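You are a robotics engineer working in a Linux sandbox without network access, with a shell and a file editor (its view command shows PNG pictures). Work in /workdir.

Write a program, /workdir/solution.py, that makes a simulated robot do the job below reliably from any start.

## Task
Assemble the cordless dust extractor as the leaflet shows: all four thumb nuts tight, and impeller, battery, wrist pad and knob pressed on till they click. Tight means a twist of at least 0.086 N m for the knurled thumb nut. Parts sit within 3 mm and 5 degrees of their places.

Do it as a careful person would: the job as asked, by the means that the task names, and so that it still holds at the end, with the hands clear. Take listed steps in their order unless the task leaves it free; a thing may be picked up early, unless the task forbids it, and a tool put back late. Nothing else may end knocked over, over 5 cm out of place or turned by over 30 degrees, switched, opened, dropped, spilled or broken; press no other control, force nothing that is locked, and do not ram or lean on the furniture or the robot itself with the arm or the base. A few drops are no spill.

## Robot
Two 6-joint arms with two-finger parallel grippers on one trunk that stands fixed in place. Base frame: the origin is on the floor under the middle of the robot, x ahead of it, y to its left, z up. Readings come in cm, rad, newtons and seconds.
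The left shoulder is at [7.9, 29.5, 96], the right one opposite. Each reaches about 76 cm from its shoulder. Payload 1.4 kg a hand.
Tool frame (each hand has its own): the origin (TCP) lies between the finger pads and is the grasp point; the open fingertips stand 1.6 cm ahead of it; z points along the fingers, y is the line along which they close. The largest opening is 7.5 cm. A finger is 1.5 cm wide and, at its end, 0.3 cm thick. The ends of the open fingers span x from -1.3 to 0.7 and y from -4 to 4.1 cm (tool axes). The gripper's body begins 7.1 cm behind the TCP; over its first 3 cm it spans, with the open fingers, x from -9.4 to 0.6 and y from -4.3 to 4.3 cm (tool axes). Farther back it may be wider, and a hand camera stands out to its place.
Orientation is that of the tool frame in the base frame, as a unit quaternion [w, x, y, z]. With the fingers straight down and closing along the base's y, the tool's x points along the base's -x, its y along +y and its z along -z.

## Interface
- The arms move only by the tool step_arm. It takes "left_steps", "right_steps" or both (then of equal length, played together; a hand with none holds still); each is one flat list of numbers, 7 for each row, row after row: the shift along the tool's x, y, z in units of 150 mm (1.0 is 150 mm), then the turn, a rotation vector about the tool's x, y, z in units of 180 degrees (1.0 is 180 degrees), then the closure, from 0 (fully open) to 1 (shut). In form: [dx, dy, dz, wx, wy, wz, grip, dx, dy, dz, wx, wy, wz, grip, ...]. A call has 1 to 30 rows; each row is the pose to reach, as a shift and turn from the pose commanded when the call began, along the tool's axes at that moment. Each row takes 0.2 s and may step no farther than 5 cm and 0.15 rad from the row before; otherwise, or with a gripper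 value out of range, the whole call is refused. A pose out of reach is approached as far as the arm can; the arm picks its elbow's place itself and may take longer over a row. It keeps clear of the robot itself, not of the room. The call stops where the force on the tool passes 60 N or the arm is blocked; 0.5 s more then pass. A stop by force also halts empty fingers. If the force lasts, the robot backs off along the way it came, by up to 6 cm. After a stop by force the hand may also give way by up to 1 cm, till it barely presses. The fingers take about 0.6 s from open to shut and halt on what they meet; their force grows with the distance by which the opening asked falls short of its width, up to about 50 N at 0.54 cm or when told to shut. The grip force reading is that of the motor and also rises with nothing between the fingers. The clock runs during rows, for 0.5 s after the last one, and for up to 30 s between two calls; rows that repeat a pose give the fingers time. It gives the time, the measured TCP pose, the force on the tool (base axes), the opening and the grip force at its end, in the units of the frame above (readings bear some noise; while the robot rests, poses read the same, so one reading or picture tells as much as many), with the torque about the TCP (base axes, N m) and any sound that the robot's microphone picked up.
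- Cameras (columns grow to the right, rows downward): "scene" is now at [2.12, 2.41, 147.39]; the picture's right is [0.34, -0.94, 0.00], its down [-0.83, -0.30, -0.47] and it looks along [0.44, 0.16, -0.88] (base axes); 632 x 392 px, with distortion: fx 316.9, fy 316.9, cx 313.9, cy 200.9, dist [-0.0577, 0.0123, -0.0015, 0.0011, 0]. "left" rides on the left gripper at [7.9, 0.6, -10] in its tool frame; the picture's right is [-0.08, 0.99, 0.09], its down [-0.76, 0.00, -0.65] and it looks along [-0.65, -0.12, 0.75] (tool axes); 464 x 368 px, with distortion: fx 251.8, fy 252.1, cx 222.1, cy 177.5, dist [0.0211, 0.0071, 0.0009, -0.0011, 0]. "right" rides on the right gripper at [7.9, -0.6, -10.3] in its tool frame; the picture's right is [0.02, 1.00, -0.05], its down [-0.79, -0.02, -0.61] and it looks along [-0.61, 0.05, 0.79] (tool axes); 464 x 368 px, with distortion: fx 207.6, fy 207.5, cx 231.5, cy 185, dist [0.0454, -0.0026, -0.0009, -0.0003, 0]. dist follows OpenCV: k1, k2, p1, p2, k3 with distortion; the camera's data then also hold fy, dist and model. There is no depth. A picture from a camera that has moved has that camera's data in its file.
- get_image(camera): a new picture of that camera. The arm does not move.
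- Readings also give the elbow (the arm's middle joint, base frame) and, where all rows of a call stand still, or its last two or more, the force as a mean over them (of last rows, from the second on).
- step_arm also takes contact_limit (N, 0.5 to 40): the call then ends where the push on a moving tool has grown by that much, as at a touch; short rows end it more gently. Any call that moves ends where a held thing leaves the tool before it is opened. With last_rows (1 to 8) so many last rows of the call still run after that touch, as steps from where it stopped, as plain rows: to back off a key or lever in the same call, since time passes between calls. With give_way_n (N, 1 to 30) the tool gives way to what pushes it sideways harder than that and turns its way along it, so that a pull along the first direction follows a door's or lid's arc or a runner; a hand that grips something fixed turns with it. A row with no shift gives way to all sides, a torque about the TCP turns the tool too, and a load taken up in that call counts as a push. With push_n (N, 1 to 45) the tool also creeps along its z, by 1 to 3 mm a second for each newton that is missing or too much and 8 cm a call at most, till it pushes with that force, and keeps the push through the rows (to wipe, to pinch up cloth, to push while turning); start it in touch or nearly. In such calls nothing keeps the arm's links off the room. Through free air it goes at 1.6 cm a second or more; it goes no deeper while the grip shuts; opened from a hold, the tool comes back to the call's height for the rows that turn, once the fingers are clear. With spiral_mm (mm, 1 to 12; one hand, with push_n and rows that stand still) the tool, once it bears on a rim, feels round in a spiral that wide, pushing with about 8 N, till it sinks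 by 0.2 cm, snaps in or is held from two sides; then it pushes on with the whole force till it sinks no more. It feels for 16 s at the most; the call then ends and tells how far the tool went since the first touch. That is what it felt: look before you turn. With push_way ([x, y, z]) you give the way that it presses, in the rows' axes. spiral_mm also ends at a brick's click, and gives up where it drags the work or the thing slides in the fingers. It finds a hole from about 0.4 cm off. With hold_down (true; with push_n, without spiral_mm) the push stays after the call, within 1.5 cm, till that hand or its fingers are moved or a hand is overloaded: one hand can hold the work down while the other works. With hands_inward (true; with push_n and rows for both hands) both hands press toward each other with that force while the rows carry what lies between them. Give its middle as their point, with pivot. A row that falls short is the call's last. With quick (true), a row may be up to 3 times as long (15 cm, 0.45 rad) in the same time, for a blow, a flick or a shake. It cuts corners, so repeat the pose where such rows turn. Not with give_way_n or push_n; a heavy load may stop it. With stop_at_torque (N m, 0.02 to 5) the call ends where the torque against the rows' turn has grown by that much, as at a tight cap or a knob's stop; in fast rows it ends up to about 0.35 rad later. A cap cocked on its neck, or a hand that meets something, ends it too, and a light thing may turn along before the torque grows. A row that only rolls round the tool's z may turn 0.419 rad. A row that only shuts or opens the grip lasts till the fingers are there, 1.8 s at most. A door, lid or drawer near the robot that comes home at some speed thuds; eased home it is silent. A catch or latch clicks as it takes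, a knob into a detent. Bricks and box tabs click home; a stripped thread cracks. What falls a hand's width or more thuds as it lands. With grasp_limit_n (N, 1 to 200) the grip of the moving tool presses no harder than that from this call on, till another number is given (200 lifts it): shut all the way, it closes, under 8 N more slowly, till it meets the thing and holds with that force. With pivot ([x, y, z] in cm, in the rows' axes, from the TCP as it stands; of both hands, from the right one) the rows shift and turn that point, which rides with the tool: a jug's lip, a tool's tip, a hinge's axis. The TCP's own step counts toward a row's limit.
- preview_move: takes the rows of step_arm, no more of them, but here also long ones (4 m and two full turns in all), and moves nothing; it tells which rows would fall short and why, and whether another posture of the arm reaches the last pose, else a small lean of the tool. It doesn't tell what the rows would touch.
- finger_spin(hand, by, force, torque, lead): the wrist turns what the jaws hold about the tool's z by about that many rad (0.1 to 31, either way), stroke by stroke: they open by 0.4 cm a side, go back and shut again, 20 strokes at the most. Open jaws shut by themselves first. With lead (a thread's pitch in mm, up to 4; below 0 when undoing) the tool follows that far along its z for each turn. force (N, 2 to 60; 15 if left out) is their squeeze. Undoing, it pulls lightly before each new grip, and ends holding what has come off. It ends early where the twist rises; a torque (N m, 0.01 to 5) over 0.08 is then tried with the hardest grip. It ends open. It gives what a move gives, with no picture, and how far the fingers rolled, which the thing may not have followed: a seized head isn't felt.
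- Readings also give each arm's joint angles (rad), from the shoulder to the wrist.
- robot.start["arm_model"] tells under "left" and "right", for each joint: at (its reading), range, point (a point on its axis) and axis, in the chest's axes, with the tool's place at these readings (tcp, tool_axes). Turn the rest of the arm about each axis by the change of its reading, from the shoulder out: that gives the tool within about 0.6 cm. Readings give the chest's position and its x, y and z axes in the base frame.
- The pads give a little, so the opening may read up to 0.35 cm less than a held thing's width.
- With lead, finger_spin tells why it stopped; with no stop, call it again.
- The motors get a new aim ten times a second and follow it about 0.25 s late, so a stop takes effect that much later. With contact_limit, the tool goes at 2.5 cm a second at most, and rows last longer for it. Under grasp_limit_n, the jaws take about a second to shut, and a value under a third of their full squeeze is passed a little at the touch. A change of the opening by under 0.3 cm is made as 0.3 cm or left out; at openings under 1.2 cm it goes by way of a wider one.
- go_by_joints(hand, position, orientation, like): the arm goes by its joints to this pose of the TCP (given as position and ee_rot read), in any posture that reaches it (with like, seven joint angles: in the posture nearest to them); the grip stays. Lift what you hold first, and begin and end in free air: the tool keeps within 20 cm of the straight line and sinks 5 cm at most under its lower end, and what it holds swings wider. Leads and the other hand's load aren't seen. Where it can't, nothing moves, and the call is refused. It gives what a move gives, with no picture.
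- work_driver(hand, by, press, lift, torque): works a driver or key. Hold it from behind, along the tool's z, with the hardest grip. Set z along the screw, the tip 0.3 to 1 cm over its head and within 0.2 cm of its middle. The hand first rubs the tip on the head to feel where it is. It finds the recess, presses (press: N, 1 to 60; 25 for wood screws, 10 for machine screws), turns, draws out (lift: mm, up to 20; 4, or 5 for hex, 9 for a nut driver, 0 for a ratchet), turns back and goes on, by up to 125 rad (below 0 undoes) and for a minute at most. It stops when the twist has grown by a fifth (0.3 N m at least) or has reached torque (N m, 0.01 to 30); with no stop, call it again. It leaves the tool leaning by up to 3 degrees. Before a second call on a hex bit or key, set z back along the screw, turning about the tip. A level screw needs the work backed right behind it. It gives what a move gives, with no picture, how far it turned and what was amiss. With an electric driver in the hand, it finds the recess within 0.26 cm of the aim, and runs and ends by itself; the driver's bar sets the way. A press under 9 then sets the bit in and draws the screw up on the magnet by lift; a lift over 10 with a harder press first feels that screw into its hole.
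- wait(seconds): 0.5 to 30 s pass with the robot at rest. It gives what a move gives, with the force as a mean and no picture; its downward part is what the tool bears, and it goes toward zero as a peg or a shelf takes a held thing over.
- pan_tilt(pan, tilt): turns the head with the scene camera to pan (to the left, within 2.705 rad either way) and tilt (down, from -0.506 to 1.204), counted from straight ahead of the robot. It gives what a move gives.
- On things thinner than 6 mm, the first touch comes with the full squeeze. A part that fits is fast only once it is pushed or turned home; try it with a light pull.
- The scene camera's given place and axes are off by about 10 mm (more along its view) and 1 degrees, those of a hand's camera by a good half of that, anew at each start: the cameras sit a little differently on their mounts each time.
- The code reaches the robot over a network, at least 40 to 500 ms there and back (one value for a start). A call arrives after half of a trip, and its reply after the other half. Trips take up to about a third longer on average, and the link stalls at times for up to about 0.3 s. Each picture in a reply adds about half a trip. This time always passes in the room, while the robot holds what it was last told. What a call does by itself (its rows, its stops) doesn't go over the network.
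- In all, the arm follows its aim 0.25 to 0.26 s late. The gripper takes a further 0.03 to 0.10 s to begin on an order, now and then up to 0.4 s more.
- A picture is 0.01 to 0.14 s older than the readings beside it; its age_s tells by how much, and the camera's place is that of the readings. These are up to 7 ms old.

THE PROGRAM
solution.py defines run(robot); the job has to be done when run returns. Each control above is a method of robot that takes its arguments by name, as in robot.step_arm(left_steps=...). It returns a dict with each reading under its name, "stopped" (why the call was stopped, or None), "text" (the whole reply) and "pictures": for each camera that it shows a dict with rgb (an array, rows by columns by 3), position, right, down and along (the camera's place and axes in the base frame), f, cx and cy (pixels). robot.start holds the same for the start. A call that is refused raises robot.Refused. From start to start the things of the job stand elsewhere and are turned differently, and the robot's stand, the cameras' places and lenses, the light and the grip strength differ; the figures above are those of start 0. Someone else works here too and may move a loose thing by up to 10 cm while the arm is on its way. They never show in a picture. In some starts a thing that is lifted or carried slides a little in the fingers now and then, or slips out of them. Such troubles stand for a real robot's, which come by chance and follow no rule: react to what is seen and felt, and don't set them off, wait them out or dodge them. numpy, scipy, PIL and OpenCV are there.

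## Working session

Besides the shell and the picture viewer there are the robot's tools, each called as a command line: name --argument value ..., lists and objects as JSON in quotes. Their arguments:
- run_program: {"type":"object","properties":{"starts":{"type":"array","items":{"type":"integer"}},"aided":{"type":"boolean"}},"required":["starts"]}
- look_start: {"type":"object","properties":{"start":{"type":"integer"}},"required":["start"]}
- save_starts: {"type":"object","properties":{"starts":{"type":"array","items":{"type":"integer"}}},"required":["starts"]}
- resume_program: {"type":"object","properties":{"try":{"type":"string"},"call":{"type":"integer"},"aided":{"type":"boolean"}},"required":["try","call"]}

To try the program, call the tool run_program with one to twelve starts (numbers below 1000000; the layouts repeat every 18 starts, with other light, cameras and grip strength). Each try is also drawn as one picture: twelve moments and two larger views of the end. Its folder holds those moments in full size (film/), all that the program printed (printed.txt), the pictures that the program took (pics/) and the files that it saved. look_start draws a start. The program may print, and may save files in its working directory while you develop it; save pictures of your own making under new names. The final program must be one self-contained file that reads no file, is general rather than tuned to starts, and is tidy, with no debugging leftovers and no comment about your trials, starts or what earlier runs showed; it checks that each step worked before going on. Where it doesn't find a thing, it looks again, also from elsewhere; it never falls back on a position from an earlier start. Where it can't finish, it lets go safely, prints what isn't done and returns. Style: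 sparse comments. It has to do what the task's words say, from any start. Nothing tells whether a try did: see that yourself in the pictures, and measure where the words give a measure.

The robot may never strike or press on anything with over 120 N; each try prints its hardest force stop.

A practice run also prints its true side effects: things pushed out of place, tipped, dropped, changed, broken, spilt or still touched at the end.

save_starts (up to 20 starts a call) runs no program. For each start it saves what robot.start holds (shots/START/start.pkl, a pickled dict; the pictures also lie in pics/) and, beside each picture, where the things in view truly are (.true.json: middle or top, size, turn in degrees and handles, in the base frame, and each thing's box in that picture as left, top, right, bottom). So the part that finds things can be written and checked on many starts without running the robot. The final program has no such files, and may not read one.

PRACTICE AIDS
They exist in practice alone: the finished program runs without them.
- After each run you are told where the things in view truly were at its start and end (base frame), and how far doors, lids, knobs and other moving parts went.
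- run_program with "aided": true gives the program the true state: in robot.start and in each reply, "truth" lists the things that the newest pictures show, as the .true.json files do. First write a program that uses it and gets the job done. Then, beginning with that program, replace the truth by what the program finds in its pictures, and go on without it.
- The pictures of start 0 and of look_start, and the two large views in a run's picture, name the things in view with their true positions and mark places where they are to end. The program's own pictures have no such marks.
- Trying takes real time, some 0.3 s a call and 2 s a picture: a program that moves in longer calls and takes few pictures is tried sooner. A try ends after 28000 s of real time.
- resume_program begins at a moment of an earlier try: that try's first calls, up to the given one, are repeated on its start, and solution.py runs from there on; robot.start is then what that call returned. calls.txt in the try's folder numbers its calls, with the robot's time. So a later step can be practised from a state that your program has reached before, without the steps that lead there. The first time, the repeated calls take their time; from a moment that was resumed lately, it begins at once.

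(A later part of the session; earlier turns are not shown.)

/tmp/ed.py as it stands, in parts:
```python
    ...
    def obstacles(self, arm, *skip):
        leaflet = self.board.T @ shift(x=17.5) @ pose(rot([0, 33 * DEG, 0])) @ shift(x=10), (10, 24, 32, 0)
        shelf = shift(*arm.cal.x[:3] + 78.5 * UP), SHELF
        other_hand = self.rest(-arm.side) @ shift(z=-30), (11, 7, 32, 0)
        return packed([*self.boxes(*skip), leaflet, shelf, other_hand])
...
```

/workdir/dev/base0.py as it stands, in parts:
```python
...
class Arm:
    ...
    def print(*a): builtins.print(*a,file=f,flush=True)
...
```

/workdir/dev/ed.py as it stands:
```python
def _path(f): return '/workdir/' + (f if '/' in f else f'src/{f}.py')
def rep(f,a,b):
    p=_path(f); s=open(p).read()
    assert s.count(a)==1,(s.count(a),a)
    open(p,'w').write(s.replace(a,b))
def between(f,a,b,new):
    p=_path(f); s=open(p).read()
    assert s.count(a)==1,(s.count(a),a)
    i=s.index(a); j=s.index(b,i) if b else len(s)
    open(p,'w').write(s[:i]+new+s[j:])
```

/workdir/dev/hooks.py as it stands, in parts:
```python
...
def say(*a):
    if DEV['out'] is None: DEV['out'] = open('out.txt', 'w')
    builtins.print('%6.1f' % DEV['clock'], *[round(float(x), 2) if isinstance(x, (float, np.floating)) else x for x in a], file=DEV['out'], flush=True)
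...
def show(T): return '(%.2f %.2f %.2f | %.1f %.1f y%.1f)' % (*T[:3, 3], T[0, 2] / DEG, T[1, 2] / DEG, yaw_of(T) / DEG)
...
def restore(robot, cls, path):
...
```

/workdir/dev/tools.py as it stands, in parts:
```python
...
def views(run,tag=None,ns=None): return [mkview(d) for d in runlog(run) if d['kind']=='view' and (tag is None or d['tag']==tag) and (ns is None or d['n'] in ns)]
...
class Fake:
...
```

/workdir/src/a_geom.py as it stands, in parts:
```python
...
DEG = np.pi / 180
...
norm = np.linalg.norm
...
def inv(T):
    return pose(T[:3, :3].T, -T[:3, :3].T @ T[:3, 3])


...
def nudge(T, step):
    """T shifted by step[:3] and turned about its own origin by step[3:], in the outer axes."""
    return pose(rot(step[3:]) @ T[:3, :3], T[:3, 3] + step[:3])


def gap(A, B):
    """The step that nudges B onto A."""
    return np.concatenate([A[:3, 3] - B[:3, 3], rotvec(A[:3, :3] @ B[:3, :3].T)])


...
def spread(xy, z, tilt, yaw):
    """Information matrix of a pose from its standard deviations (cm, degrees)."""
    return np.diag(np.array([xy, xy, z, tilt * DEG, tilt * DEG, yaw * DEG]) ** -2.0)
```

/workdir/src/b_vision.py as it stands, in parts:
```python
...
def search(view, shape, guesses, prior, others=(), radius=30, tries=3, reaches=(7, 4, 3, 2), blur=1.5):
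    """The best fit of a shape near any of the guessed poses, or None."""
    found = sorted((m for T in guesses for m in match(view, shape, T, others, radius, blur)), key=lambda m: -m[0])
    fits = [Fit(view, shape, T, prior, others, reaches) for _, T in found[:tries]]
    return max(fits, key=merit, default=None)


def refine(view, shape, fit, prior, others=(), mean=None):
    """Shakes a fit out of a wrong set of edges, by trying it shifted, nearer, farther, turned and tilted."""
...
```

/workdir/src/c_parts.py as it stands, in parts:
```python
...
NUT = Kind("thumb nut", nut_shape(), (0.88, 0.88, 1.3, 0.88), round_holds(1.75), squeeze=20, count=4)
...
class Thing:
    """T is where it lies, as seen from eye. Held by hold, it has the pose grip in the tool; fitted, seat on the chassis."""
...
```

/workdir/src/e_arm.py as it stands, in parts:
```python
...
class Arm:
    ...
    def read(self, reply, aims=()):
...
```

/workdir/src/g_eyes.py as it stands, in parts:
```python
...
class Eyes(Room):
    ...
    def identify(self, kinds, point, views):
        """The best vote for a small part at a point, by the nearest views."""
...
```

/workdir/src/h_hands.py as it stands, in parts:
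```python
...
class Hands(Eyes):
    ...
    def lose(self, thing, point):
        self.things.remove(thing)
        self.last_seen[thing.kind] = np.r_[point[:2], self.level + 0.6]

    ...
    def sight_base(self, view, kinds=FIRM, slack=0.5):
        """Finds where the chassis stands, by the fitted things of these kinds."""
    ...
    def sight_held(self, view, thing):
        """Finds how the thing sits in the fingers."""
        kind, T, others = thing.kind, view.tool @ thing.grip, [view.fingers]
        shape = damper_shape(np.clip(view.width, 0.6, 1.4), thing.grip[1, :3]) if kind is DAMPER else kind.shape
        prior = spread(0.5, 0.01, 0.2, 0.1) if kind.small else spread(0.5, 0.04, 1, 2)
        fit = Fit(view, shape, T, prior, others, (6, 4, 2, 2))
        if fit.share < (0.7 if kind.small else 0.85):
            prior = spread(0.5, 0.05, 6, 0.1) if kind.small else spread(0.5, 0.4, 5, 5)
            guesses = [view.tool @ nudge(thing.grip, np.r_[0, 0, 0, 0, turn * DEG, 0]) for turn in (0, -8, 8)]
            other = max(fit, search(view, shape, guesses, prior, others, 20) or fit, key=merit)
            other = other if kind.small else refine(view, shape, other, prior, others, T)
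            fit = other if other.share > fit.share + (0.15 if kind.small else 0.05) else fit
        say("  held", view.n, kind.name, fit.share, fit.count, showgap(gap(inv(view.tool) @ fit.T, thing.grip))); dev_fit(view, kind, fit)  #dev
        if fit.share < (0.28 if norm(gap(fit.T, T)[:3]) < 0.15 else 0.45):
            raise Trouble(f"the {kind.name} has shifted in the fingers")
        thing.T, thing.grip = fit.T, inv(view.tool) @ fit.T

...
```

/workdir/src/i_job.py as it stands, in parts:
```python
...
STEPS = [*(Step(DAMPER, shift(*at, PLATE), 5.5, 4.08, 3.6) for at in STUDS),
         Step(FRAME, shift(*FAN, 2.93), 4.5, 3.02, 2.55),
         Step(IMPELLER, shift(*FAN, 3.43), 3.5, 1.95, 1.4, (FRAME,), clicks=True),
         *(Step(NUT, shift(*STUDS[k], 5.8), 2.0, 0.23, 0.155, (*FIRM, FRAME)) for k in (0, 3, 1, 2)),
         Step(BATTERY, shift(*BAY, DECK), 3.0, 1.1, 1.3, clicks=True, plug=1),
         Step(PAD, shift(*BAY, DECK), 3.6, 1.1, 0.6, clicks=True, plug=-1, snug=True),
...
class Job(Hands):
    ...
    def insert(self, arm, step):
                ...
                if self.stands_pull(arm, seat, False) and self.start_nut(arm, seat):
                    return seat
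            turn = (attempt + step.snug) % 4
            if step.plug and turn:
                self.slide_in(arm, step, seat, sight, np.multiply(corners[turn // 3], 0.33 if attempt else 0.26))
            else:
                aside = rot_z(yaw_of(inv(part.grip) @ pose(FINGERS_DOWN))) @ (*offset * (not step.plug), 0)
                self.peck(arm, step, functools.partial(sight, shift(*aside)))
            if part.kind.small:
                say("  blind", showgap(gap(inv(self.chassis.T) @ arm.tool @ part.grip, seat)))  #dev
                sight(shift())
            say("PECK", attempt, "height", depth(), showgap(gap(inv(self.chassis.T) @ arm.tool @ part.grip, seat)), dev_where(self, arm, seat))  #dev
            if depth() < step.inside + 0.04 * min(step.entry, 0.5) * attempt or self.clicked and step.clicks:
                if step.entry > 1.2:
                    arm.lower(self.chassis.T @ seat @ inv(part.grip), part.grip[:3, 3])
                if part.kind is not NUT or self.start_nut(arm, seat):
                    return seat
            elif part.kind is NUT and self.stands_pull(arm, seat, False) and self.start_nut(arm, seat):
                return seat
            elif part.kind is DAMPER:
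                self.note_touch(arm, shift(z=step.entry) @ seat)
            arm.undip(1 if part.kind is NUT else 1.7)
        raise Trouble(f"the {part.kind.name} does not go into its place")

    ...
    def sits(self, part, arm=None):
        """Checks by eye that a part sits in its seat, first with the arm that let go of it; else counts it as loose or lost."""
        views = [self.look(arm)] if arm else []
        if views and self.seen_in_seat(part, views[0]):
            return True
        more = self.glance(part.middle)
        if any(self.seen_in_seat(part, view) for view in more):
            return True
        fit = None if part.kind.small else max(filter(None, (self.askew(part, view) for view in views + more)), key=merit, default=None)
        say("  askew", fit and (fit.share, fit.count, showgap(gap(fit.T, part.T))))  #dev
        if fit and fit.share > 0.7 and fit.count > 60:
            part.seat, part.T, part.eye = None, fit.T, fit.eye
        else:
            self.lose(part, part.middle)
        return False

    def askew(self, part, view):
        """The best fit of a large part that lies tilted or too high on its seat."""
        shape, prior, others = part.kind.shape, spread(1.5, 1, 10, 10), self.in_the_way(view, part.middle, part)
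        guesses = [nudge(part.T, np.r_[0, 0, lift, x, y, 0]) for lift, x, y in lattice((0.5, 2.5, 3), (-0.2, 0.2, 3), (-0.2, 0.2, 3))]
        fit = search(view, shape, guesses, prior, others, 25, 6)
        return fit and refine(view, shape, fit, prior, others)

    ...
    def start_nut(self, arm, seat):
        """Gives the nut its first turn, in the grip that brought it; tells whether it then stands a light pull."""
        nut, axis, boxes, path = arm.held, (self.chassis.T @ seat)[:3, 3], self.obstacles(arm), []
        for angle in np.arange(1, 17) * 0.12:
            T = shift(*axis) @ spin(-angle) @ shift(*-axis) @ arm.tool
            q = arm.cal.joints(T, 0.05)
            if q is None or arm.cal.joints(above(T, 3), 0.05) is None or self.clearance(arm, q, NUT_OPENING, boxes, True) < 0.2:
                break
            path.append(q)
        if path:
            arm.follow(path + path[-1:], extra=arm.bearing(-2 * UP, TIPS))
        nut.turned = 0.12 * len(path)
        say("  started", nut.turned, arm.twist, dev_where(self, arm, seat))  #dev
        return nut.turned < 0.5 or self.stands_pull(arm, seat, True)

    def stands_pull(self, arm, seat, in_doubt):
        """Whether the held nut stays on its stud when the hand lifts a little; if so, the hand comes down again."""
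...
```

View /workdir/v/a.png

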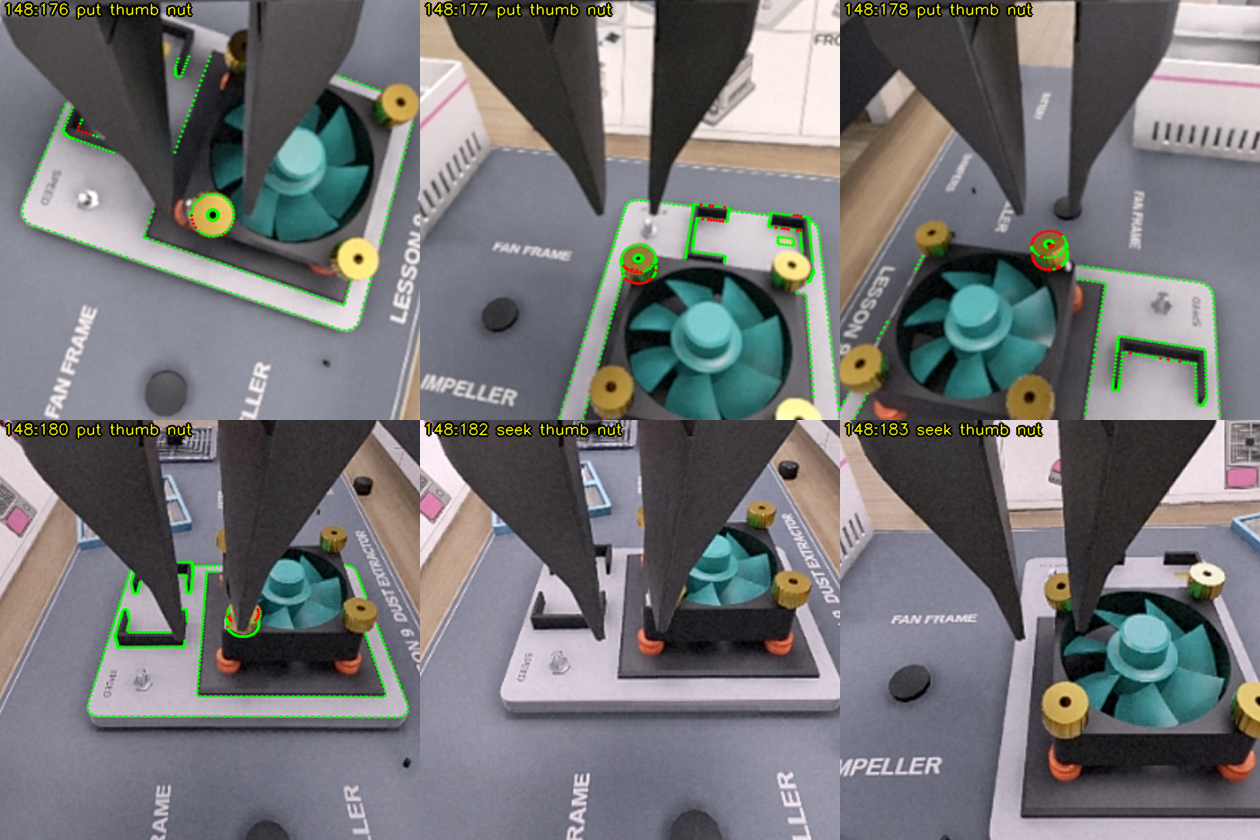

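```bash
cd /workdir && cat dev/tools.py | head -90; sed -n 1,200p dev/hooks.py | grep -n "def " 
```

```text
import glob,pickle,json,sys,os,time
for f in sorted(glob.glob('/workdir/src/[a-y]_*.py')): exec(compile(open(f).read(),f,'exec'))
exec(open('/workdir/dev/sheet.py').read())
np.set_printoptions(suppress=True,linewidth=200,precision=3)
def load(p): return pickle.load(open(p,'rb'))
def draw(view,items=(),fits=(),s=3,box=None,others=(),text='',gamma=1.,flip=True):
    H,W=view.rgb.shape[:2]
    x0,y0,x1,y1=box if box is not None else (0,0,W,H)
    M=np.array([[s,0,-s*x0+(s-1)/2],[0,s,-s*y0+(s-1)/2]],float)
    im=cv2.warpAffine(view.rgb[:,:,::-1],M,(int((x1-x0)*s),int((y1-y0)*s)),flags=cv2.INTER_CUBIC)
    im=(255*(np.clip(im,0,255)/255)**gamma).astype(np.uint8)
    def dot(p,c):
        q=(M@np.r_[p,1])*16
        if abs(q).max()<1e6: cv2.circle(im,(int(q[0]),int(q[1])),14,c,-1,cv2.LINE_AA,4)
    for k,(shape,T) in enumerate(items):
        p,n,_=outline(view,shape,T,others)
        for a in view.project(apply(T,p)): dot(a,[(0,255,255),(255,0,255),(255,255,0)][k%3])
    for f in fits:
        if not hasattr(f,'points'): continue
        for a,m,t in zip(view.project(apply(f.T,f.points)),f.miss,f.trust): dot(a,(0,255,0) if abs(m)<.9 and t>.2 else (0,0,255))
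    if flip: im=im[::-1,::-1].copy()
    cv2.putText(im,text,(3,14),0,.5,(0,0,0),3,cv2.LINE_AA);cv2.putText(im,text,(3,14),0,.5,(0,255,255),1,cv2.LINE_AA)
    return im
def around(view,P,r):
    c=view.project(P).round().astype(int); return (c[0]-r,c[1]-r,c[0]+r,c[1]+r)
def rectify(view,T,z,hx,hy,s=40,grid=True,gamma=1.):
    xs=np.arange(-hx,hx,1/s);ys=-np.arange(-hy,hy,1/s)
    X,Y=np.meshgrid(xs,ys);im=view.sample(view.project(apply(T,np.dstack([X,Y,X*0+z]))))
    im=(255*(np.clip(im[:,:,::-1],0,255)/255)**gamma).astype(np.uint8).copy()
    if grid:
        for x in range(-int(hx),int(hx)+1):
            for y in range(-int(hy),int(hy)+1): cv2.circle(im,(int(round((x+hx)*s)),int(round((hy-y)*s))),2 if x%5==0 and y%5==0 else 1,(0,0,255),-1)
    return im
def tpose(t): return pose(rot_z(t['yaw']*DEG),[*t['centre'][:2],t['foot_top_z'][0]])
def true_things(s):
    seen={}
    for f in glob.glob(f'/workdir/shots/{s}/pics/*.true.json'):
        for t in json.load(open(f))['things']: seen[(t['name'],tuple(t['centre']))]=t
    return list(seen.values())
def true_of(s,name): return [t for t in true_things(s) if name in t['name']]
from scipy.spatial import cKDTree
def tune(make,P,free,obs,prior,iters=4,reaches=(3,2),bias=True,verbose=True):
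    """obs: list of [view,T,others]; make(P)->shape"""
    P=dict(P)
    for it in range(iters):
        S=make(P);Sk=[make({**P,k:P[k]+.02}) for k in free];n=len(free)+1
        H=np.zeros((n,n));g=np.zeros(n);ss=[]
        for o in obs:
            v,T,oth=o[:3];f=Fit(v,S,T,prior,oth,reaches,mean=o[3] if len(o)>3 else None)
            if f.count<10: continue
            o[1]=T=f.T;at=v.project(apply(T,f.points));nn=f.normal;W=apply(T,f.points)
            sl=(((v.project(W+1e-3*np.eye(3)[:,None])-at)*nn).sum(2)/1e-3).T;J=np.c_[sl,np.cross(W-T[:3,3],sl)]
            w=f.trust/(1+(f.miss/(.35*reaches[-1]))**2)**2;D=[]
            for s in Sk:
                p2,n2,_=outline(v,s,T,oth);a2=v.project(apply(T,p2))
                d,i=cKDTree(np.c_[a2,n2*12]).query(np.c_[at,nn*12]);D.append(((a2[i]-at)*nn).sum(1));w=w*(d<3.5)*(abs(D[-1])<.8)*((nn*n2[i]).sum(1)>.999)
            D=np.array([x/.02 for x in D]+[np.ones(len(at))]).T
            A=J.T@(J*w[:,None])+prior*.3;B=J.T@(D*w[:,None]);C=D.T@(D*w[:,None])
            H+=C-B.T@np.linalg.solve(A,B);g+=D.T@(w*f.miss)-B.T@np.linalg.solve(A,J.T@(w*f.miss));ss.append((np.median(abs(f.miss)),f.share))
        H+=np.eye(n)*20;H[-1,-1]+=0 if bias else 1e9
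        d=np.linalg.solve(H+np.diag(np.diag(H))*1e-4,g);d[:-1]=np.clip(d[:-1],-.2,.2)
        for k,x in zip(free,d): P[k]+=x
        if verbose: print(it,np.mean(ss,0),'bias',d[-1].round(3),{k:round(float(P[k]),3) for k in free} if it==iters-1 else np.abs(d[:-1]).max().round(3))
    return P
def calset(run):
    L=load(f'/workdir/runs/{run}/log.pkl');out=[]
    for i in range(len(L)):
        if L[i][0] in('cal','finger'):
            h,qc,r=L[i-1][1];side=1 if h=='left' else -1
            out.append(dict(tag=L[i][0],h=h,side=side,qc=qc,q=read_joints(h,side,r),w=r[h+'_grip_width'],pic=L[i][1]['pictures'][h]))
    return out
def oldcal(s,h):
    a=load('/workdir/dev/cals.pkl')[s,h];c=Calibration(a[0],a[1]);c.x=a[2];c.cov=a[3];return c
exec(open('/workdir/dev/hooks.py').read())
def runlog(run):
    run=glob.glob(f'/workdir/runs/{run}')[0];out=[]
    with open(run+'/log.pk','rb') as f:
        while True:
            try: out.append(pickle.load(f))
            except Exception: return out
def mkview(d):
    v=View({**d['pic'],'rgb':cv2.imdecode(d['pic']['rgb'],1)});v.T=d['T'];v.n=d['n'];v.truth=d['truth'];v.tag=d['tag'];v.hand=d['hand'];v.d=d
    if 'tool' in d: v.q,v.tool,v.width=d['q'],d['tool'],d['width'];v.fingers=(finger_shape(round(v.width,2)),v.tool)
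    return v
def views(run,tag=None,ns=None): return [mkview(d) for d in runlog(run) if d['kind']=='view' and (tag is None or d['tag']==tag) and (ns is None or d['n'] in ns)]
def film(run,ns,out='v/a.png',cols=3,r=None,size=480,gamma=.75,at=(0,0,1.4)):
    L=runlog(run);ims=[]
    for n in ns:
        v=[mkview(d) for d in L if d['kind']=='view' and d['n']==n][0]
        F=[type('F',(),d) for d in L if d['kind']=='fit' and d['n']==n]
5:def say(*a):
8:def keep(kind, **d):
11:def dev_reply(arm, r):
17:def dev_view(arm, view, r):
22:def truth_of(name, truth=None): return [t for t in (truth or DEV['truth'] or []) if name in t['name']]
23:def tpose(t): return pose(rot_z(t['yaw'] * DEG), [*t['centre'][:2], t['foot_top_z'][0]])
24:def show(T): return '(%.2f %.2f %.2f | %.1f %.1f y%.1f)' % (*T[:3, 3], T[0, 2] / DEG, T[1, 2] / DEG, yaw_of(T) / DEG)
25:def showgap(e): return '[%.1f %.1f %.1f mm | %.1f %.1f %.1f]' % (*e[:3] * 10, *e[3:] / DEG)
26:def dev_fit(view, kind, fit):
29:    def __init__(s, robot, n=0): s.robot, s.n, s.start, s.Refused = robot, n, robot.start, robot.Refused
30:    def __getattr__(s, k):
31:        def f(**kw): s.n += 1; return getattr(s.robot, k)(**kw)
33:def true_rel(name, near=None):
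38:def dev_where(H, arm, seat):
41:def checkpoint(H, name):
46:def restore(robot, cls, path):
```

```bash
cd /workdir && cat > /tmp/t1.py <<'E'
exec(open('/workdir/dev/tools.py').read())
J=restore(Fake(),Job,'038_start148/cp_s09')
V=views('038_start148',ns=(176,177,178,180,181))
step=STEPS[9]
for vs in (V[:3],V[1:3],V[3:]):
    for v in vs:
        J.sight_base(v)
    part=Thing(NUT,J.chassis.T@step.seat)
    t0=time.time()
    sc,sh,th=J.identify([NUT],part.middle,vs)
    print(sc,sh,th and show(inv(part.T)@th.T),time.time()-t0)
E
python3 /tmp/t1.py
```

```text
  base 176 0.98 233 [1.0 0.2 0.1 mm | 0.1 -0.2 -0.1]
  base 177 0.94 362 [-0.9 -0.1 -0.4 mm | 0.0 -0.1 0.2]
  base 178 0.98 331 [0.2 -1.3 0.1 mm | -0.0 0.0 -0.0]
0.29866974960008336 0.7507507507507508 (0.33 0.90 -0.37 | -0.0 0.1 y-88.1) 1.103393793106079
  base 177 0.94 349 [-0.2 1.3 -0.4 mm | 0.0 -0.1 0.0]
  base 178 0.98 330 [0.2 -1.3 0.1 mm | -0.0 0.0 -0.0]
0.2676908325565609 0.7568947906026557 (0.43 0.95 0.93 | 0.0 -0.1 y-38.1) 0.6957902908325195
  base 180 1.0 382 [-0.7 0.1 -0.3 mm | -0.1 0.0 0.2]
  base 181 0.97 228 [0.7 0.3 -0.0 mm | 0.0 -0.0 -0.3]
0 0 None 0.002075672149658203
```

```bash
cd /workdir && python3 - <<'E'
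import re,glob,numpy as np
for f in sorted(glob.glob('runs/03[4-8]_start*/out.txt')):
    L=open(f).read().split('\n')
    for i,l in enumerate(L):
        m=re.search(r'started (\S+) ',l)
        if m:
            p=next((x for x in L[i::-1] if 'PECK' in x or 'GAUGE' in x),'')
            g=re.search(r'\[(\S+) (\S+) (\S+) mm',p); d=np.hypot(float(g[1]),float(g[2]))
            if float(m[1])<0.5 or d>2: print(f[5:-8],'%.1f'%d,l[:80],'|',p[:110])
E
```

```text
034_start76 0.5  913.1   started 0.12 0.14 TRUE(0.4 0.4 -0.0 mm y-10 t0) |  911.2 PECK 1 height 0.03 [-0.1 -0.5 0.3 mm | -0.4 -0.4 -0.1] TRUE(0.4 0.4 -0.0 mm y-3 t0)
034_start94 2.1 1046.8   started 0.12 0.08 TRUE(0.1 0.1 -0.0 mm y26 t0) | 1045.1 PECK 0 height 0.02 [-1.9 -0.8 0.2 mm | -1.1 7.7 -0.3] TRUE(0.1 0.1 -0.0 mm y32 t0)
035_start110 0.9  944.8   started 0.48 0.04 TRUE(0.4 0.3 1.0 mm y-98 t0) |  941.5 PECK 0 height 0.08 [-0.8 -0.4 0.8 mm | -0.4 0.1 0.2] TRUE(0.4 0.3 1.0 mm y-71 t0)
035_start110 1.0 1286.5   started 0.48 0.09 TRUE(0.0 -0.3 1.0 mm y-90 t0) | 1284.0 PECK 0 height 0.08 [-0.5 -0.9 0.8 mm | -0.5 0.2 0.6] TRUE(0.0 -0.3 1.0 mm y-62 t0)
036_start128 1.0 1166.1   started 0.48 0.1 TRUE(0.4 -0.4 1.0 mm y-67 t0) | 1162.7 PECK 0 height 0.1 [0.7 -0.7 1.0 mm | -0.1 -0.2 -0.0] TRUE(0.4 -0.4 1.0 mm y-40 t0)
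036_start128 2.2 1918.1   started 1.44 0.06 TRUE(0.7 0.8 -0.0 mm y-89 t0) | 1912.9 PECK 0 height 0.1 [0.9 -2.0 1.0 mm | -0.3 -0.2 -0.5] TRUE(0.7 0.8 1.0 mm y-9 t0)
036_start136 0.9 1633.2   started 0.24 0.1 TRUE(0.2 -0.7 -0.0 mm y91 t0) | 1631.6 PECK 0 height 0.09 [0.3 0.8 0.9 mm | -0.0 -0.0 -0.0] TRUE(0.2 -0.7 -0.0 mm y104 t0)
037_start128 0.5 1172.1   started 0.48 0.06 TRUE(0.4 -0.4 1.0 mm y-65 t0) | 1168.9 PECK 0 height 0.07 [0.5 -0.0 0.7 mm | -0.3 -0.1 -0.5] TRUE(0.4 -0.4 1.0 mm y-38 t0)
038_start144 0.6 1215.3   started 0.24 0.05 TRUE(0.9 0.7 -0.0 mm y45 t0) | 1213.8 PECK 0 height 0.09 [0.4 0.5 0.9 mm | 0.1 -0.1 -0.1] TRUE(0.9 0.7 -0.0 mm y58 t0)
038_start146 0.7 1776.9   started 0.48 0.13 TRUE(-0.4 0.3 1.0 mm y-29 t0) | 1774.1 PECK 0 height 0.06 [-0.7 -0.0 0.6 mm | 0.0 0.2 -0.1] TRUE(-0.4 0.3 1.0 mm y-2 t0)
038_start148 3.5 1624.3   started 0.48 0.05 TRUE(0.4 7.0 -3.0 mm y-19 t15) | 1622.2 PECK 0 height 0.04 [-0.2 3.5 0.4 mm | 1.0 0.2 -0.5] TRUE(0.4 6.0 -3.0 mm y8 t15)
```

```bash
cd /workdir && cat > /tmp/e.py <<'E'
exec(open('/workdir/dev/ed.py').read())
rep('h_hands','''        if fit.share < (0.7 if kind.small else 0.85):
            prior = spread(0.5, 0.05, 6, 0.1) if kind.small else spread(0.5, 0.4, 5, 5)
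            guesses = [view.tool @ nudge(thing.grip, np.r_[0, 0, 0, 0, turn * DEG, 0]) for turn in (0, -8, 8)]
            other = max(fit, search(view, shape, guesses, prior, others, 20) or fit, key=merit)
            other = other if kind.small else refine(view, shape, other, prior, others, T)
            fit = other if other.share > fit.share + (0.15 if kind.small else 0.05) else fit
''','''        if kind.small and fit.share < 0.7:
            other = max(fit, search(view, shape, [T], prior, others, 20) or fit, key=merit)
            fit = other if other.share > fit.share + 0.15 else fit
        elif not kind.small and fit.share < 0.85:
            prior = spread(0.5, 0.4, 5, 5)
            guesses = [view.tool @ nudge(thing.grip, np.r_[0, 0, 0, 0, turn * DEG, 0]) for turn in (0, -8, 8)]
            other = max(fit, search(view, shape, guesses, prior, others, 20) or fit, key=merit)
            other = refine(view, shape, other, prior, others, T)
            fit = other if other.share > fit.share + 0.05 else fit
''')
rep('i_job','''        fit = None if part.kind.small else max(filter(None, (self.askew(part, view) for view in views + more)), key=merit, default=None)
''','''        if part.kind.small:
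            self.lose(part, part.middle)
            score, share, beside = self.identify([part.kind], part.middle, views + more)
            say("  beside", score, share, beside and show(inv(part.T) @ beside.T))  #dev
            if score > 0.23 and share > 0.65 and norm(gap(beside.T, part.T)[:2]) > 0.6:
                self.things.append(beside)
            return False
        fit = max(filter(None, (self.askew(part, view) for view in views + more)), key=merit, default=None)
''')
rep('i_job','''        nut, axis, boxes, path = arm.held, (self.chassis.T @ seat)[:3, 3], self.obstacles(arm), []
''','''        nut, axis, boxes, path = arm.held, (self.chassis.T @ seat)[:3, 3], self.obstacles(arm), []
        centred = norm(((arm.tool @ nut.grip)[:3, 3] - axis)[:2]) < 0.28
''')
rep('i_job','''        return nut.turned < 0.5 or self.stands_pull(arm, seat, True)
''','''        return self.stands_pull(arm, seat, True) if nut.turned > 0.5 else centred
''')
rep('i_job','''tells whether it then stands a light pull."""''','''tells whether it is then on its thread."""''')
E
python3 /tmp/e.py; W=200 dev/lg 038_start146 2060 2100; echo ......; W=200 dev/lg 038_start146 2180 2215; echo .....; W=200 dev/lg 038_start159 1195 1230
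```

```text
2093.4 TROUBLE the fingers missed a nut
......
2200.8 TWIST 7.21 [0.09, 0.29, 0.18, 0.09, 0.07] TRUE(0.7 -0.1 -4.0 y-87 t0)
2207.7 !! left stopped in row 18 (left hand): the held thing left the tool; the commanded pose is now the measured one {}
2207.7 TROUBLE stopped in row 18 (left hand): the held thing left the tool; the commanded pose is now the measured one
.....
1223.3 !! right stopped in row 23 (right hand): the held thing left the tool; the commanded pose is now the measured one {}
1223.3 TROUBLE stopped in row 23 (right hand): the held thing left the tool; the commanded pose is now the measured one
```

```bash
cd /workdir && cat src/e_arm.py
```

```text
# ---------------------------------------------------------------- one arm

class Trouble(Exception):
    """A step did not go as planned."""


class Arm:
    """Drives an arm by its joints, allowing for their friction and play. q is where the links stand."""

    PLAY = np.array([2.6, 1.0, 0.3, 0.8, 1.8, 2.0]) * 1e-3
    DRAG = np.array([8, 30, 15, 17, 18, 20]) * 1e-3
    STIFFNESS = np.array([80, 80, 80, 10, 10, 10.0])

    def __init__(self, robot, hand, sounds):
        self.robot, self.hand, self.side = robot, hand, 1 if hand == "left" else -1
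        self.motor = read_joints(hand, self.side, robot.start)
        self.q, self.aim, self.load = self.motor.copy(), self.motor.copy(), 0.0
        self.trail = np.outer([0, 1, -1], self.DRAG)
        self.stick = self.trail.copy()
        self.width = self.opening = robot.start[hand + "_grip_width"]
        self.first_view = View(robot.start["pictures"].get(hand) or robot.get_image(camera=hand)["pictures"][hand])
        self.cal = Calibration(self.side, inv(forward(self.side, self.q)) @ self.first_view.given)
        self.held, self.sounds, self.twist, self.bound_for = None, sounds, 0.0, self.tool
        self.adrift = self.hemmed_in = False

    @property
    def tool(self):
        return self.cal.tool(self.q)

    def read(self, reply, aims=()):
        self.reply = reply  #dev
        self.motor = read_joints(self.hand, self.side, reply)
        self.q = np.clip(self.q, self.motor - self.PLAY, self.motor + self.PLAY)
        self.width = reply[self.hand + "_grip_width"]
        self.twist = reply[self.hand + "_wrist_torque"][2]
        self.sounds.append(str(reply.get("heard", "")))
        why = reply["stopped"] or next((f"{key}: {reply[key]}" for key in reply if "out of reach" in key), None)
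        self.hemmed_in = "robot's body" in reply["text"]
        dev_reply(self, reply)  #dev
        if why:
            self.aim, self.adrift = self.motor - self.load, True
            short = aims and not reply["stopped"] and re.search(r"row (\d+):.*?short by ([\d.]+) cm", why)
            if short:  # unlike a stop, this leaves the motors pressing
                before, row = aims[int(short[1]) - 1:][:2]
                length = norm(gap(forward(self.side, row), forward(self.side, before))[:3])
                self.aim = row + (before - row) * float(short[2]) / max(length, float(short[2]), 0.01)
            raise Trouble(why)

    def resync(self):
        """After a stop, gives the robot an outright pose again for later rows to count from."""
        T = forward(self.side, self.motor)
        with contextlib.suppress(self.robot.Refused):
            reply = self.robot.go_by_joints(hand=self.hand, position=T[:3, 3].tolist(), orientation=to_quaternion(T[:3, :3]),
                                            like=np.insert(self.motor, 2, 0).tolist())
            self.aim, self.adrift = self.motor - self.load, False
            self.read(reply)

    def play(self, aims, opening=None, **options):
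        """Sends the motors through these aims, plus what it takes to bear the load; the fingers move toward the end."""
        rows, last = [], self.aim
        for aim in aims:
            step = gap(forward(self.side, aim), forward(self.side, last))
            parts = int(max(norm(step[:3]) / 4.5, norm(step[3:]) / 0.14)) + 1
            rows += [last + (aim - last) * (k + 1) / parts for k in range(parts)]
            last = aim
        for first in range(0, len(rows), 30):
            origin, aims, steps = inv(forward(self.side, self.aim + self.load)), [self.aim, *rows[first:first + 30]], []
            self.load = self.bearing(self.held.kind.weight * UP, self.held.grip[:3, 3]) if self.held else 0.0
            for row, self.aim in enumerate(aims[1:], first):
                self.opening = self.opening if opening is None or row < len(rows) - 7 else opening
                T = origin @ forward(self.side, self.aim + self.load)
                steps += [*T[:3, 3] / 15, *rotvec(T[:3, :3]) / np.pi, np.clip(1 - self.opening / 7.5, 0, 1)]
            self.read(self.robot.step_arm(**{self.hand + "_steps": [float(x) for x in steps]}, **options), aims)

    def ease(self, aim):
        """Nears an aim ever more slowly, so that the motors do not overshoot it."""
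        self.play([aim + (self.aim - aim) * left for left in (0.5, 0.25, 0.11, 0.04, 0)])

    def relax(self):
        """Lets a push die away."""
        self.play(np.linspace(self.aim, self.motor, 3 + int(abs(self.aim - self.motor).max() / 0.015))[1:])

    def back_off(self):
        """Draws away from the robot's own body."""
        self.play([self.aim + np.linalg.lstsq(self.jacobian(TIPS), [2, 0, 1, 0, 0, 0], rcond=None)[0]])

    def follow(self, path, opening=None, extra=0.0):
        """Leads the links along a path of joint angles, each motor aiming ahead by its friction."""
        aims, way, turn, last = [], np.zeros(6, int), self.q.copy(), self.q.copy()
        for q in path:
            now = np.where(abs(q - last) > 0.0006, np.sign(q - last), way).astype(int)
            turn = np.where(now != way, last, turn)
            way, last = now, np.where((q - last) * now > 0, q, last)
            aims.append(q + way * self.PLAY + self.trail[way, range(6)])
        before = self.motor
        self.play(np.array(aims) + extra, opening)
        ran = (abs(last - turn) > 0.02) & (abs(self.motor - before) > 0.008)
        if not np.any(extra):
            self.q = np.where(ran, self.motor - way * self.PLAY, self.q)
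            lag = way * np.clip(way * (self.aim - self.motor), 0.4 * self.DRAG, 1.8 * self.DRAG)
            ran[1:4] &= self.q[2] > STRETCHED
            self.trail[way, range(6)] += 0.5 * ran * (lag - self.trail[way, range(6)])

    def sweep(self, q0, q1, pace=4.0):
        """Rows of an even joint move in steps of up to pace cm, easing off at the end."""
        poses = [forward(self.side, q0 + (q1 - q0) * k / 6) for k in range(7)]
        steps = np.array([gap(a, b) for a, b in zip(poses[1:], poses)])
        n = int(6 * max(norm(steps[:, :3], axis=1).max(), norm(steps[:, 3:], axis=1).max() * 31) / pace) + 1
        return [q0 + (q1 - q0) * k / n for k in (*range(1, n), n - 0.4, n - 0.1, n)]

    def line(self, T, pace=2.0):
        """Rows of a straight move of the tool, as far as it can go."""
        start, path = self.tool, []
        step = gap(T, start)
        n = int(max(norm(step[:3]), 31 * norm(step[3:])) / pace) + 1
        for k in (*range(1, n), n - 0.4, n - 0.1, n):
            q = self.cal.joints(nudge(start, step * k / n), 0.02)
            if q is None:
                break
            path.append(q)
        return path or [self.q]

    def glide(self, T, pace):
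        self.follow(self.line(T, pace))

    def rise(self, height, pace=2.0):
        """Goes straight up; where the arm is too short for that, the shoulder does the rest."""
        goal = above(self.tool, height)
        path = self.line(goal, pace)
        lacking = goal[2, 3] - self.cal.tool(path[-1])[2, 3]
        if lacking > 0.3:
            path += self.sweep(path[-1], self.raised(path[-1], lacking), pace)
        self.follow(path)

    def grip(self, opening, squeeze=200):
        self.play([self.motor] * (3 if opening else 7), opening, grasp_limit_n=float(squeeze))

    def jacobian(self, point):
        return jacobian(self.side, self.q, apply(forward(self.side, self.q), point))

    def landing(self, goal, point):
        """For a tool point that is to land as at goal by a dip of the shoulder alone:
        the miss as things stand, and the joint steps that mend it."""
        tool = self.tool
        here = apply(tool, point)
        error = np.r_[apply(goal, point) - here, gap(goal, tool)[3:]]
        J = self.jacobian(point)
        weight = np.array([100, 100, 100, 50, 50, 150])
        steps = np.linalg.lstsq(np.vstack([J * weight[:, None], np.diag([100, 0, 1e5, 20, 20, 20])]),
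                                np.r_[error * weight, np.zeros(6)], rcond=None)[0]
        return error - J[:, 1] * error[2] / J[2, 1], steps

    def height(self, goal, point):
        return (apply(self.tool, point) - apply(goal, point))[2]

    def raised(self, q, height):
        """Joint angles q with the shoulder alone lifting the tool by height."""
        return q + np.eye(6)[1] * height / jacobian(self.side, q)[2, 1]

    def undip(self, height):
        self.follow(self.sweep(self.q, self.raised(self.q, height), 1.0))

    def hover(self, goal, point, spare):
        """Comes straight down to where a short dip leads to goal."""
        q = self.cal.joints(goal)
        if q is None:
            raise Trouble("the place is out of reach")
        arc = jacobian(self.side, q)[:3, 1]
        height = np.clip(0.45 * abs(arc[2]) / norm(arc[:2]), 0.45, 0.85) + spare
        start = self.cal.tool(self.raised(q, height))
        if self.height(goal, point) < 1.5:
            self.rise(2 - self.height(goal, point), pace=1.0)
        if norm(gap(start, self.tool)[:2]) > 0.4 or self.height(goal, point) > 3.5:
            self.glide(shift(z=min(self.height(goal, point), 2.8) - height) @ start, pace=1.0)
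        self.glide(start, pace=0.7)
        if self.height(goal, point) > height + 0.45:
            self.dip(shift(z=height) @ goal, point)

    def trim(self, goal, point, tolerance):
        """Mends the landing with the joints that move in fine steps."""
        start = self.q
        for attempt in range(6):
            miss, steps = self.landing(goal, point)
            say("   trim", showgap(miss), steps * 1e3)  #dev
            way = (np.sign(steps) * (abs(steps) > [0.0012, 9, 9, tolerance / 30, tolerance / 25, 0.007])).astype(int)
            near = norm(miss[:2]) < tolerance * (1 + 0.15 * attempt) and abs(miss[5]) < 0.009
            if near or not way.any() or self.height(goal, point) < 0.2:
                return
            wanted = np.where(way, self.q + steps + way * self.PLAY, self.motor)
            self.ease(wanted + self.stick[way, range(6)])
            lead = way * (self.stick[way, range(6)] + 0.6 * (wanted - self.motor))
            self.stick[way, range(6)] = way * np.clip(lead, 0.3 * self.DRAG, 2.2 * self.DRAG)
        if norm(miss[:2]) > 0.2 and abs(self.q - start).max() < 0.001:
            self.stick = np.outer([0, 1, -1], self.DRAG)
            raise Trouble("something holds the hand up")

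    def bearing(self, force, point):
        """How far ahead the motors must aim for a tool point to bear with this force."""
        return self.jacobian(point)[:3].T @ force / 100 / self.STIFFNESS

    def dip(self, goal, point, force=0.0):
        """Lowers the shoulder alone till the tool point is at its goal, and bears on it."""
        step = self.bearing(-force * UP, point)[1] - self.height(goal, point) / self.jacobian(point)[2, 1]
        aims = np.tile(self.motor, (5, 1))
        aims[:, 1] = self.q[1] + self.PLAY[1] + self.trail[1, 1] + step * np.array([0.25, 0.5, 0.75, 1, 1])
        self.play(aims)

    def lower(self, T, point):
        self.follow(self.line(T, 0.4), extra=self.bearing(-2 * UP, point))

    def look(self):
        reply = self.robot.get_image(camera=self.hand)
        self.sounds.append(str(reply.get("heard", "")))
        if "heard" in reply: say("  !! look", reply["heard"])  #dev
        view = View(reply["pictures"][self.hand])
        view.q, view.width = self.q.copy(), self.width
        self.place(view)  #dev
        dev_view(self, view, reply)  #dev
        return self.place(view)

    def foresee(self, q):
        """A stand-in for the view from joint angles q, good for telling what it would show."""
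        view = copy.copy(self.first_view)
        view.q, view.width = q, self.width
        return self.place(view)

    def place(self, view):
        view.tool = self.cal.tool(view.q)
        view.T = view.tool @ self.cal.mount
        view.fingers = (finger_shape(round(view.width, 2)), view.tool)
        return view

    def learn_fingers(self, view):
        """Notes where the camera sees its own fingers."""
        camera, view.T = view.T, self.cal.mount
        shape, prior = view.fingers[0], spread(0.8, 0.8, 1, 1)
        if self.cal.finger_fits:
            fit = Fit(view, shape, np.eye(4), prior)
        else:
            fit = search(view, shape, [shift(z=z) for z in (-0.7, 0, 0.7)], prior, radius=30, reaches=(10, 7, 4, 3, 2))
        if fit and fit.share > 0.5:
            cov = np.linalg.inv(fit.info / 10 + prior) + np.linalg.inv(spread(0.03, 0.03, 0.3, 0.3))
            self.cal.finger_fits.append((inv(view.T) @ fit.T, np.linalg.inv(cov)))
        view.T = camera
        return fit
```

```bash
cd /workdir && show(){ awk -v a=$2 -v b=$3 '$1+0>=a && $1+0<=b' runs/$1/out.txt | cut -c1-170; }; show 038_start146 2070 2094; echo ....; show 038_start146 2176 2208;  echo ....; show 038_start159 1200 1224; cat dev/sm; dev/sm 038
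```

```text
2071.3   base 236 0.89 140 [3.0 -1.2 0.8 mm | -0.1 -0.0 -0.2]
2071.3   line_up [1.2 -1.3 0.0 mm | 0.1 0.1 -0.2] height 0.67 elbow 0.59
2081.3   stroke 5.93 0.1 1.71 [-3.2 -1.8 0.5 mm | 0.1 0.5 0.4]
2088.9   base 237 0.86 153 [-3.0 2.3 0.1 mm | 0.1 0.1 0.2]
2088.9   line_up [-1.1 1.8 0.0 mm | -0.4 -0.8 0.1] height 0.83 elbow 0.52
2093.4 TROUBLE the fingers missed a thumb nut
....
2179.9   base 244 0.9 173 [1.3 0.2 1.1 mm | 0.0 -0.0 0.3]
2179.9   line_up [1.6 0.4 0.0 mm | -0.1 -0.5 -0.1] height 0.71 elbow 0.67
2198.5   base 245 0.86 164 [-0.2 0.0 1.0 mm | -0.0 -0.0 -0.0]
2198.5   line_up [-0.3 -1.9 0.0 mm | -0.3 -0.8 0.0] height 0.82 elbow 0.64
2200.8   TWIST 7.21 [0.09, 0.29, 0.18, 0.09, 0.07] TRUE(0.7 -0.1 -4.0 mm y-87 t0)
2207.7   !! left stopped in row 18 (left hand): the held thing left the tool; the commanded pose is now the measured one {}
2207.7 TROUBLE stopped in row 18 (left hand): the held thing left the tool; the commanded pose is now the measured one
....
1202.8   stroke 5.72 0.09 1.66 [-0.8 1.3 2.2 mm | 0.2 -0.2 0.2]
1210.4   base 153 0.84 479 [1.3 0.2 -1.1 mm | 0.1 -0.1 0.1]
1210.4   line_up [3.4 1.9 -0.0 mm | 0.3 -0.8 0.0] height 0.95 elbow 0.85
1210.4    trim [3.4 1.9 -0.0 mm | 0.3 -0.8 0.0] [  0.48  19.64  -0.   -15.46   1.55  -0.45]
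1212.8    trim [1.5 0.8 0.0 mm | 0.1 -0.5 -0.1] [ 0.42 23.71 -0.   -7.15  1.51  2.66]
1212.8   base 154 0.84 479 [-0.8 -0.5 0.1 mm | 0.1 -0.0 0.1]
1212.8   line_up [0.6 0.4 0.0 mm | 0.1 -0.4 -0.1] height 1.05 elbow 0.84
1223.3   !! right stopped in row 23 (right hand): the held thing left the tool; the commanded pose is now the measured one {}
1223.3 TROUBLE stopped in row 23 (right hand): the held thing left the tool; the commanded pose is now the measured one
#!/usr/bin/env python3
# sm RUN : compact story of each start
import sys,glob,re
for f in sorted(glob.glob(f'/workdir/runs/{sys.argv[1]}_*/out.txt'),key=lambda f:int(re.findall(r'start(\d+)',f)[0])):
    s=int(re.findall(r'start(\d+)',f)[0])
    if len(sys.argv)>2 and str(s) not in sys.argv[2:]: continue
    o=[];n=0
    for l in open(f):
        w=l.split()
        if len(w)<2: continue
        t=w[0].split('.')[0]
        if w[1]=='line_up': n+=1
        if w[1] in('PECK','dipped','TROUBLE') and n>4: o.append(f'lu{n}')
        if w[1] in('PECK','dipped','TROUBLE'): n=0
        if w[1]=='STEP': o.append(f'|{w[2]}@{t}')
        elif w[1]=='PICK': o.append(('L' if ' left ' in l else 'R')+'%d'%round(float(w[-2])))
        elif w[1]=='PECK': o.append('.')
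        elif w[1]=='SET': o.append('>')
        elif w[1]=='STAND': o.append('su')
        elif w[1]=='DRAG': o.append('d')
        elif w[1]=='RAKE': o.append('rake')
        elif w[1]=='TWIST': o.append('T')
        elif w[1]=='TIPS': o.append('tips')
        elif w[1]=='SEEK': o.append('seek')
        elif w[1]=='askew': o.append('askew')
        elif w[1]=='TROUBLE': o.append(f'[{t} '+' '.join(x for x in w[2:] if x not in('the','is','does','its','it'))[:42]+']')
        elif w[1] in('FAILED','CRASH'): o.append(w[1])
        elif w[1]=='FINAL': o.append('END@'+t+' real '+w[-1])
    print(s,f'({s%18})',' '.join(o).replace(' .','.').replace(' d','d').replace(' |','|').replace(' T','T'))
144 (0) |0@76 L20ddd L15.|1@152 L15 lu5.|2@199 R20.|3@239 L30 [264 fingers hold only top ofdamper] > L24.|4@311 L25.|5@353 L20.|6@392 seek R25 lu5.TT|7@782 R30 lu15 lu5.TT|8@1167 R30 lu25 lu6.TT|9@1534 su L37 lu19 > seek L20.TT|10@1978 L11 lu11 [1984 battery needs another hold] L15 > R25.|11@2068 R32.|12@2109 R25..|13@2178 L10.|14@2215 R30.|15@2256 R30. END@2303 real 5023
146 (2) |0@86 R30dd L20.|1@181 L25....|2@253 R25.|3@319 R30.|4@371 L30 [400 fingers missed fan frame] L30.|5@450 L30.|6@505 L10 > R20dd R25 lu5.TTT|7@1042 R30 lu24 lu5.TTTT|8@1680 R40 lu47 [1699 thumb nut not where was] seek R35 lu5.T lu24 [2093 fingers missed a thumb nut]TT lu7 [2207 stopped in row 18 (left hand): held thing ]T|9@2251 R40 lu7 > R20 lu6.TT|10@2718 R21 lu29.|11@2759 R30.|12@2817 R30.|13@2876 L20.|14@2930 rake R41 > L31.|15@3053 rake rake R34. END@3164 real 7278
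148 (4) |0@79 seek L0.|1@146 L20. [187 stopped in row 7 (left hand): held thing l]|2@205 L25 > L9.|3@293 L25 > L9.|4@392 L10.|5@426 L10.|6@477 R10 lu5.TT|7@843 R15 lu13 lu5.TT|8@1213 R10 lu19.TT|9@1573 R15 lu18 lu6. askew [1634 thumb nut not sit in place] askew seek [1895 no thumb nut to be seen] askew seek su L30 lu5 [2010 fingers missed thumb nut] seek L0 [2034 thumb nut not where was] seek L10 [2088 thumb nut not where was] seek [2336 no thumb nut to be seen] FAILED
150 (6) |0@81 L15.|1@137 L15d L10.|2@190 L15.|3@223 L5.|4@270 L15 > L15dd L15.|5@358 L15.|6@404 L15 lu5.TT|7@757 L14 lu14 lu5.TT|8@1106 R15 lu12 lu6.TT|9@1474 R25 lu12 lu6.TT|10@1852 L20 lu13.|11@1889 R25.|12@1947 su R40 > seek su R40 > seek L30...|13@2127 L17.|14@2157 R25.|15@2210 R26. END@2257 real 4922
152 (8) |0@74 R10.|1@126 R15.|2@156 L25.|3@201 L20.|4@233 L30.|5@281 R20.|6@330 R10.TT|7@671 R10 lu16 lu5.TT|8@1021 R10 lu21.TT|9@1382 R5 lu30 > R9.TT|10@1793 R20 lu33.|11@1839 R19 [1849 right hand out of reach, approached as far] R12.|12@1912 R10.|13@1952 L25 lu5.|14@2016 R15.|15@2050 R15. END@2087 real 4539
155 (11) |0@79 L15.|1@127 L15.|2@161 L15.|3@198 R30.|4@238 L20.|5@277 L20.|6@330 L15.TT|7@667 R20 lu12.TT|8@1007 L25 lu12 lu5.TT|9@1362 R5 lu15.TT|10@1732 L20 lu15.|11@1775 R15..|12@1850 R25.|13@1888 L15 [1932 something holds hand up] > L14.|14@1987 R15.|15@2026 R21. END@2073 real 4647
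157 (13) |0@79 L10.|1@149 L15 [157damper not where was] seek L15.|2@211 R25.|3@259 L25 > L9.|4@347 L10.|5@401 L10.|6@439 L10 lu6.TT|7@814 L15 lu23 lu5.TT|8@1171 L20 lu14 lu5.TT|9@1538 su R30 lu22 > seek su R40 > seek su L40 > seek R20.TT|10@2061 L13 lu15.|11@2122 R30.|12@2164 R25.|13@2214 L10.|14@2271 L10.|15@2312 R31 [2329 stopped in row 4 (right hand): held thing ] seek R30. END@2390 real 5153
159 (15) |0@90 L25dd L15.|1@173 L20.|2@215 L15.|3@257 R0.|4@314 L20.|5@379 L20.|6@426 L20.TT|7@843 R20 lu31 lu5.T lu20 [1223 stopped in row 23 (right hand): held thing]T|8@1277 L25 lu6 lu6.TT|9@1696 R15 lu19 lu5.TT|10@2094 L10 lu13.|11@2153 R15.|12@2212 R25...|13@2299 L10 lu5.|14@2368 R25 [2378 filter not where was] seek R25.|15@2434 R25. END@2498 real 5309
160 (16) |0@80 L25ddddd R25.|1@173 R15.|2@208 L20.|3@258 L15.|4@304 R20 > R15ddd L25.|5@417 L20.|6@457 R15 lu5.TT|7@829 R15 lu13.TT|8@1187 R15 lu13.TT|9@1549 su R40 lu14 > seek R20.TT|10@1960 L30 lu13 lu5.|11@2026 R25.|12@2082 L30.|13@2143 L17.|14@2188 R24.|15@2237 R30. END@2302 real 4899
```

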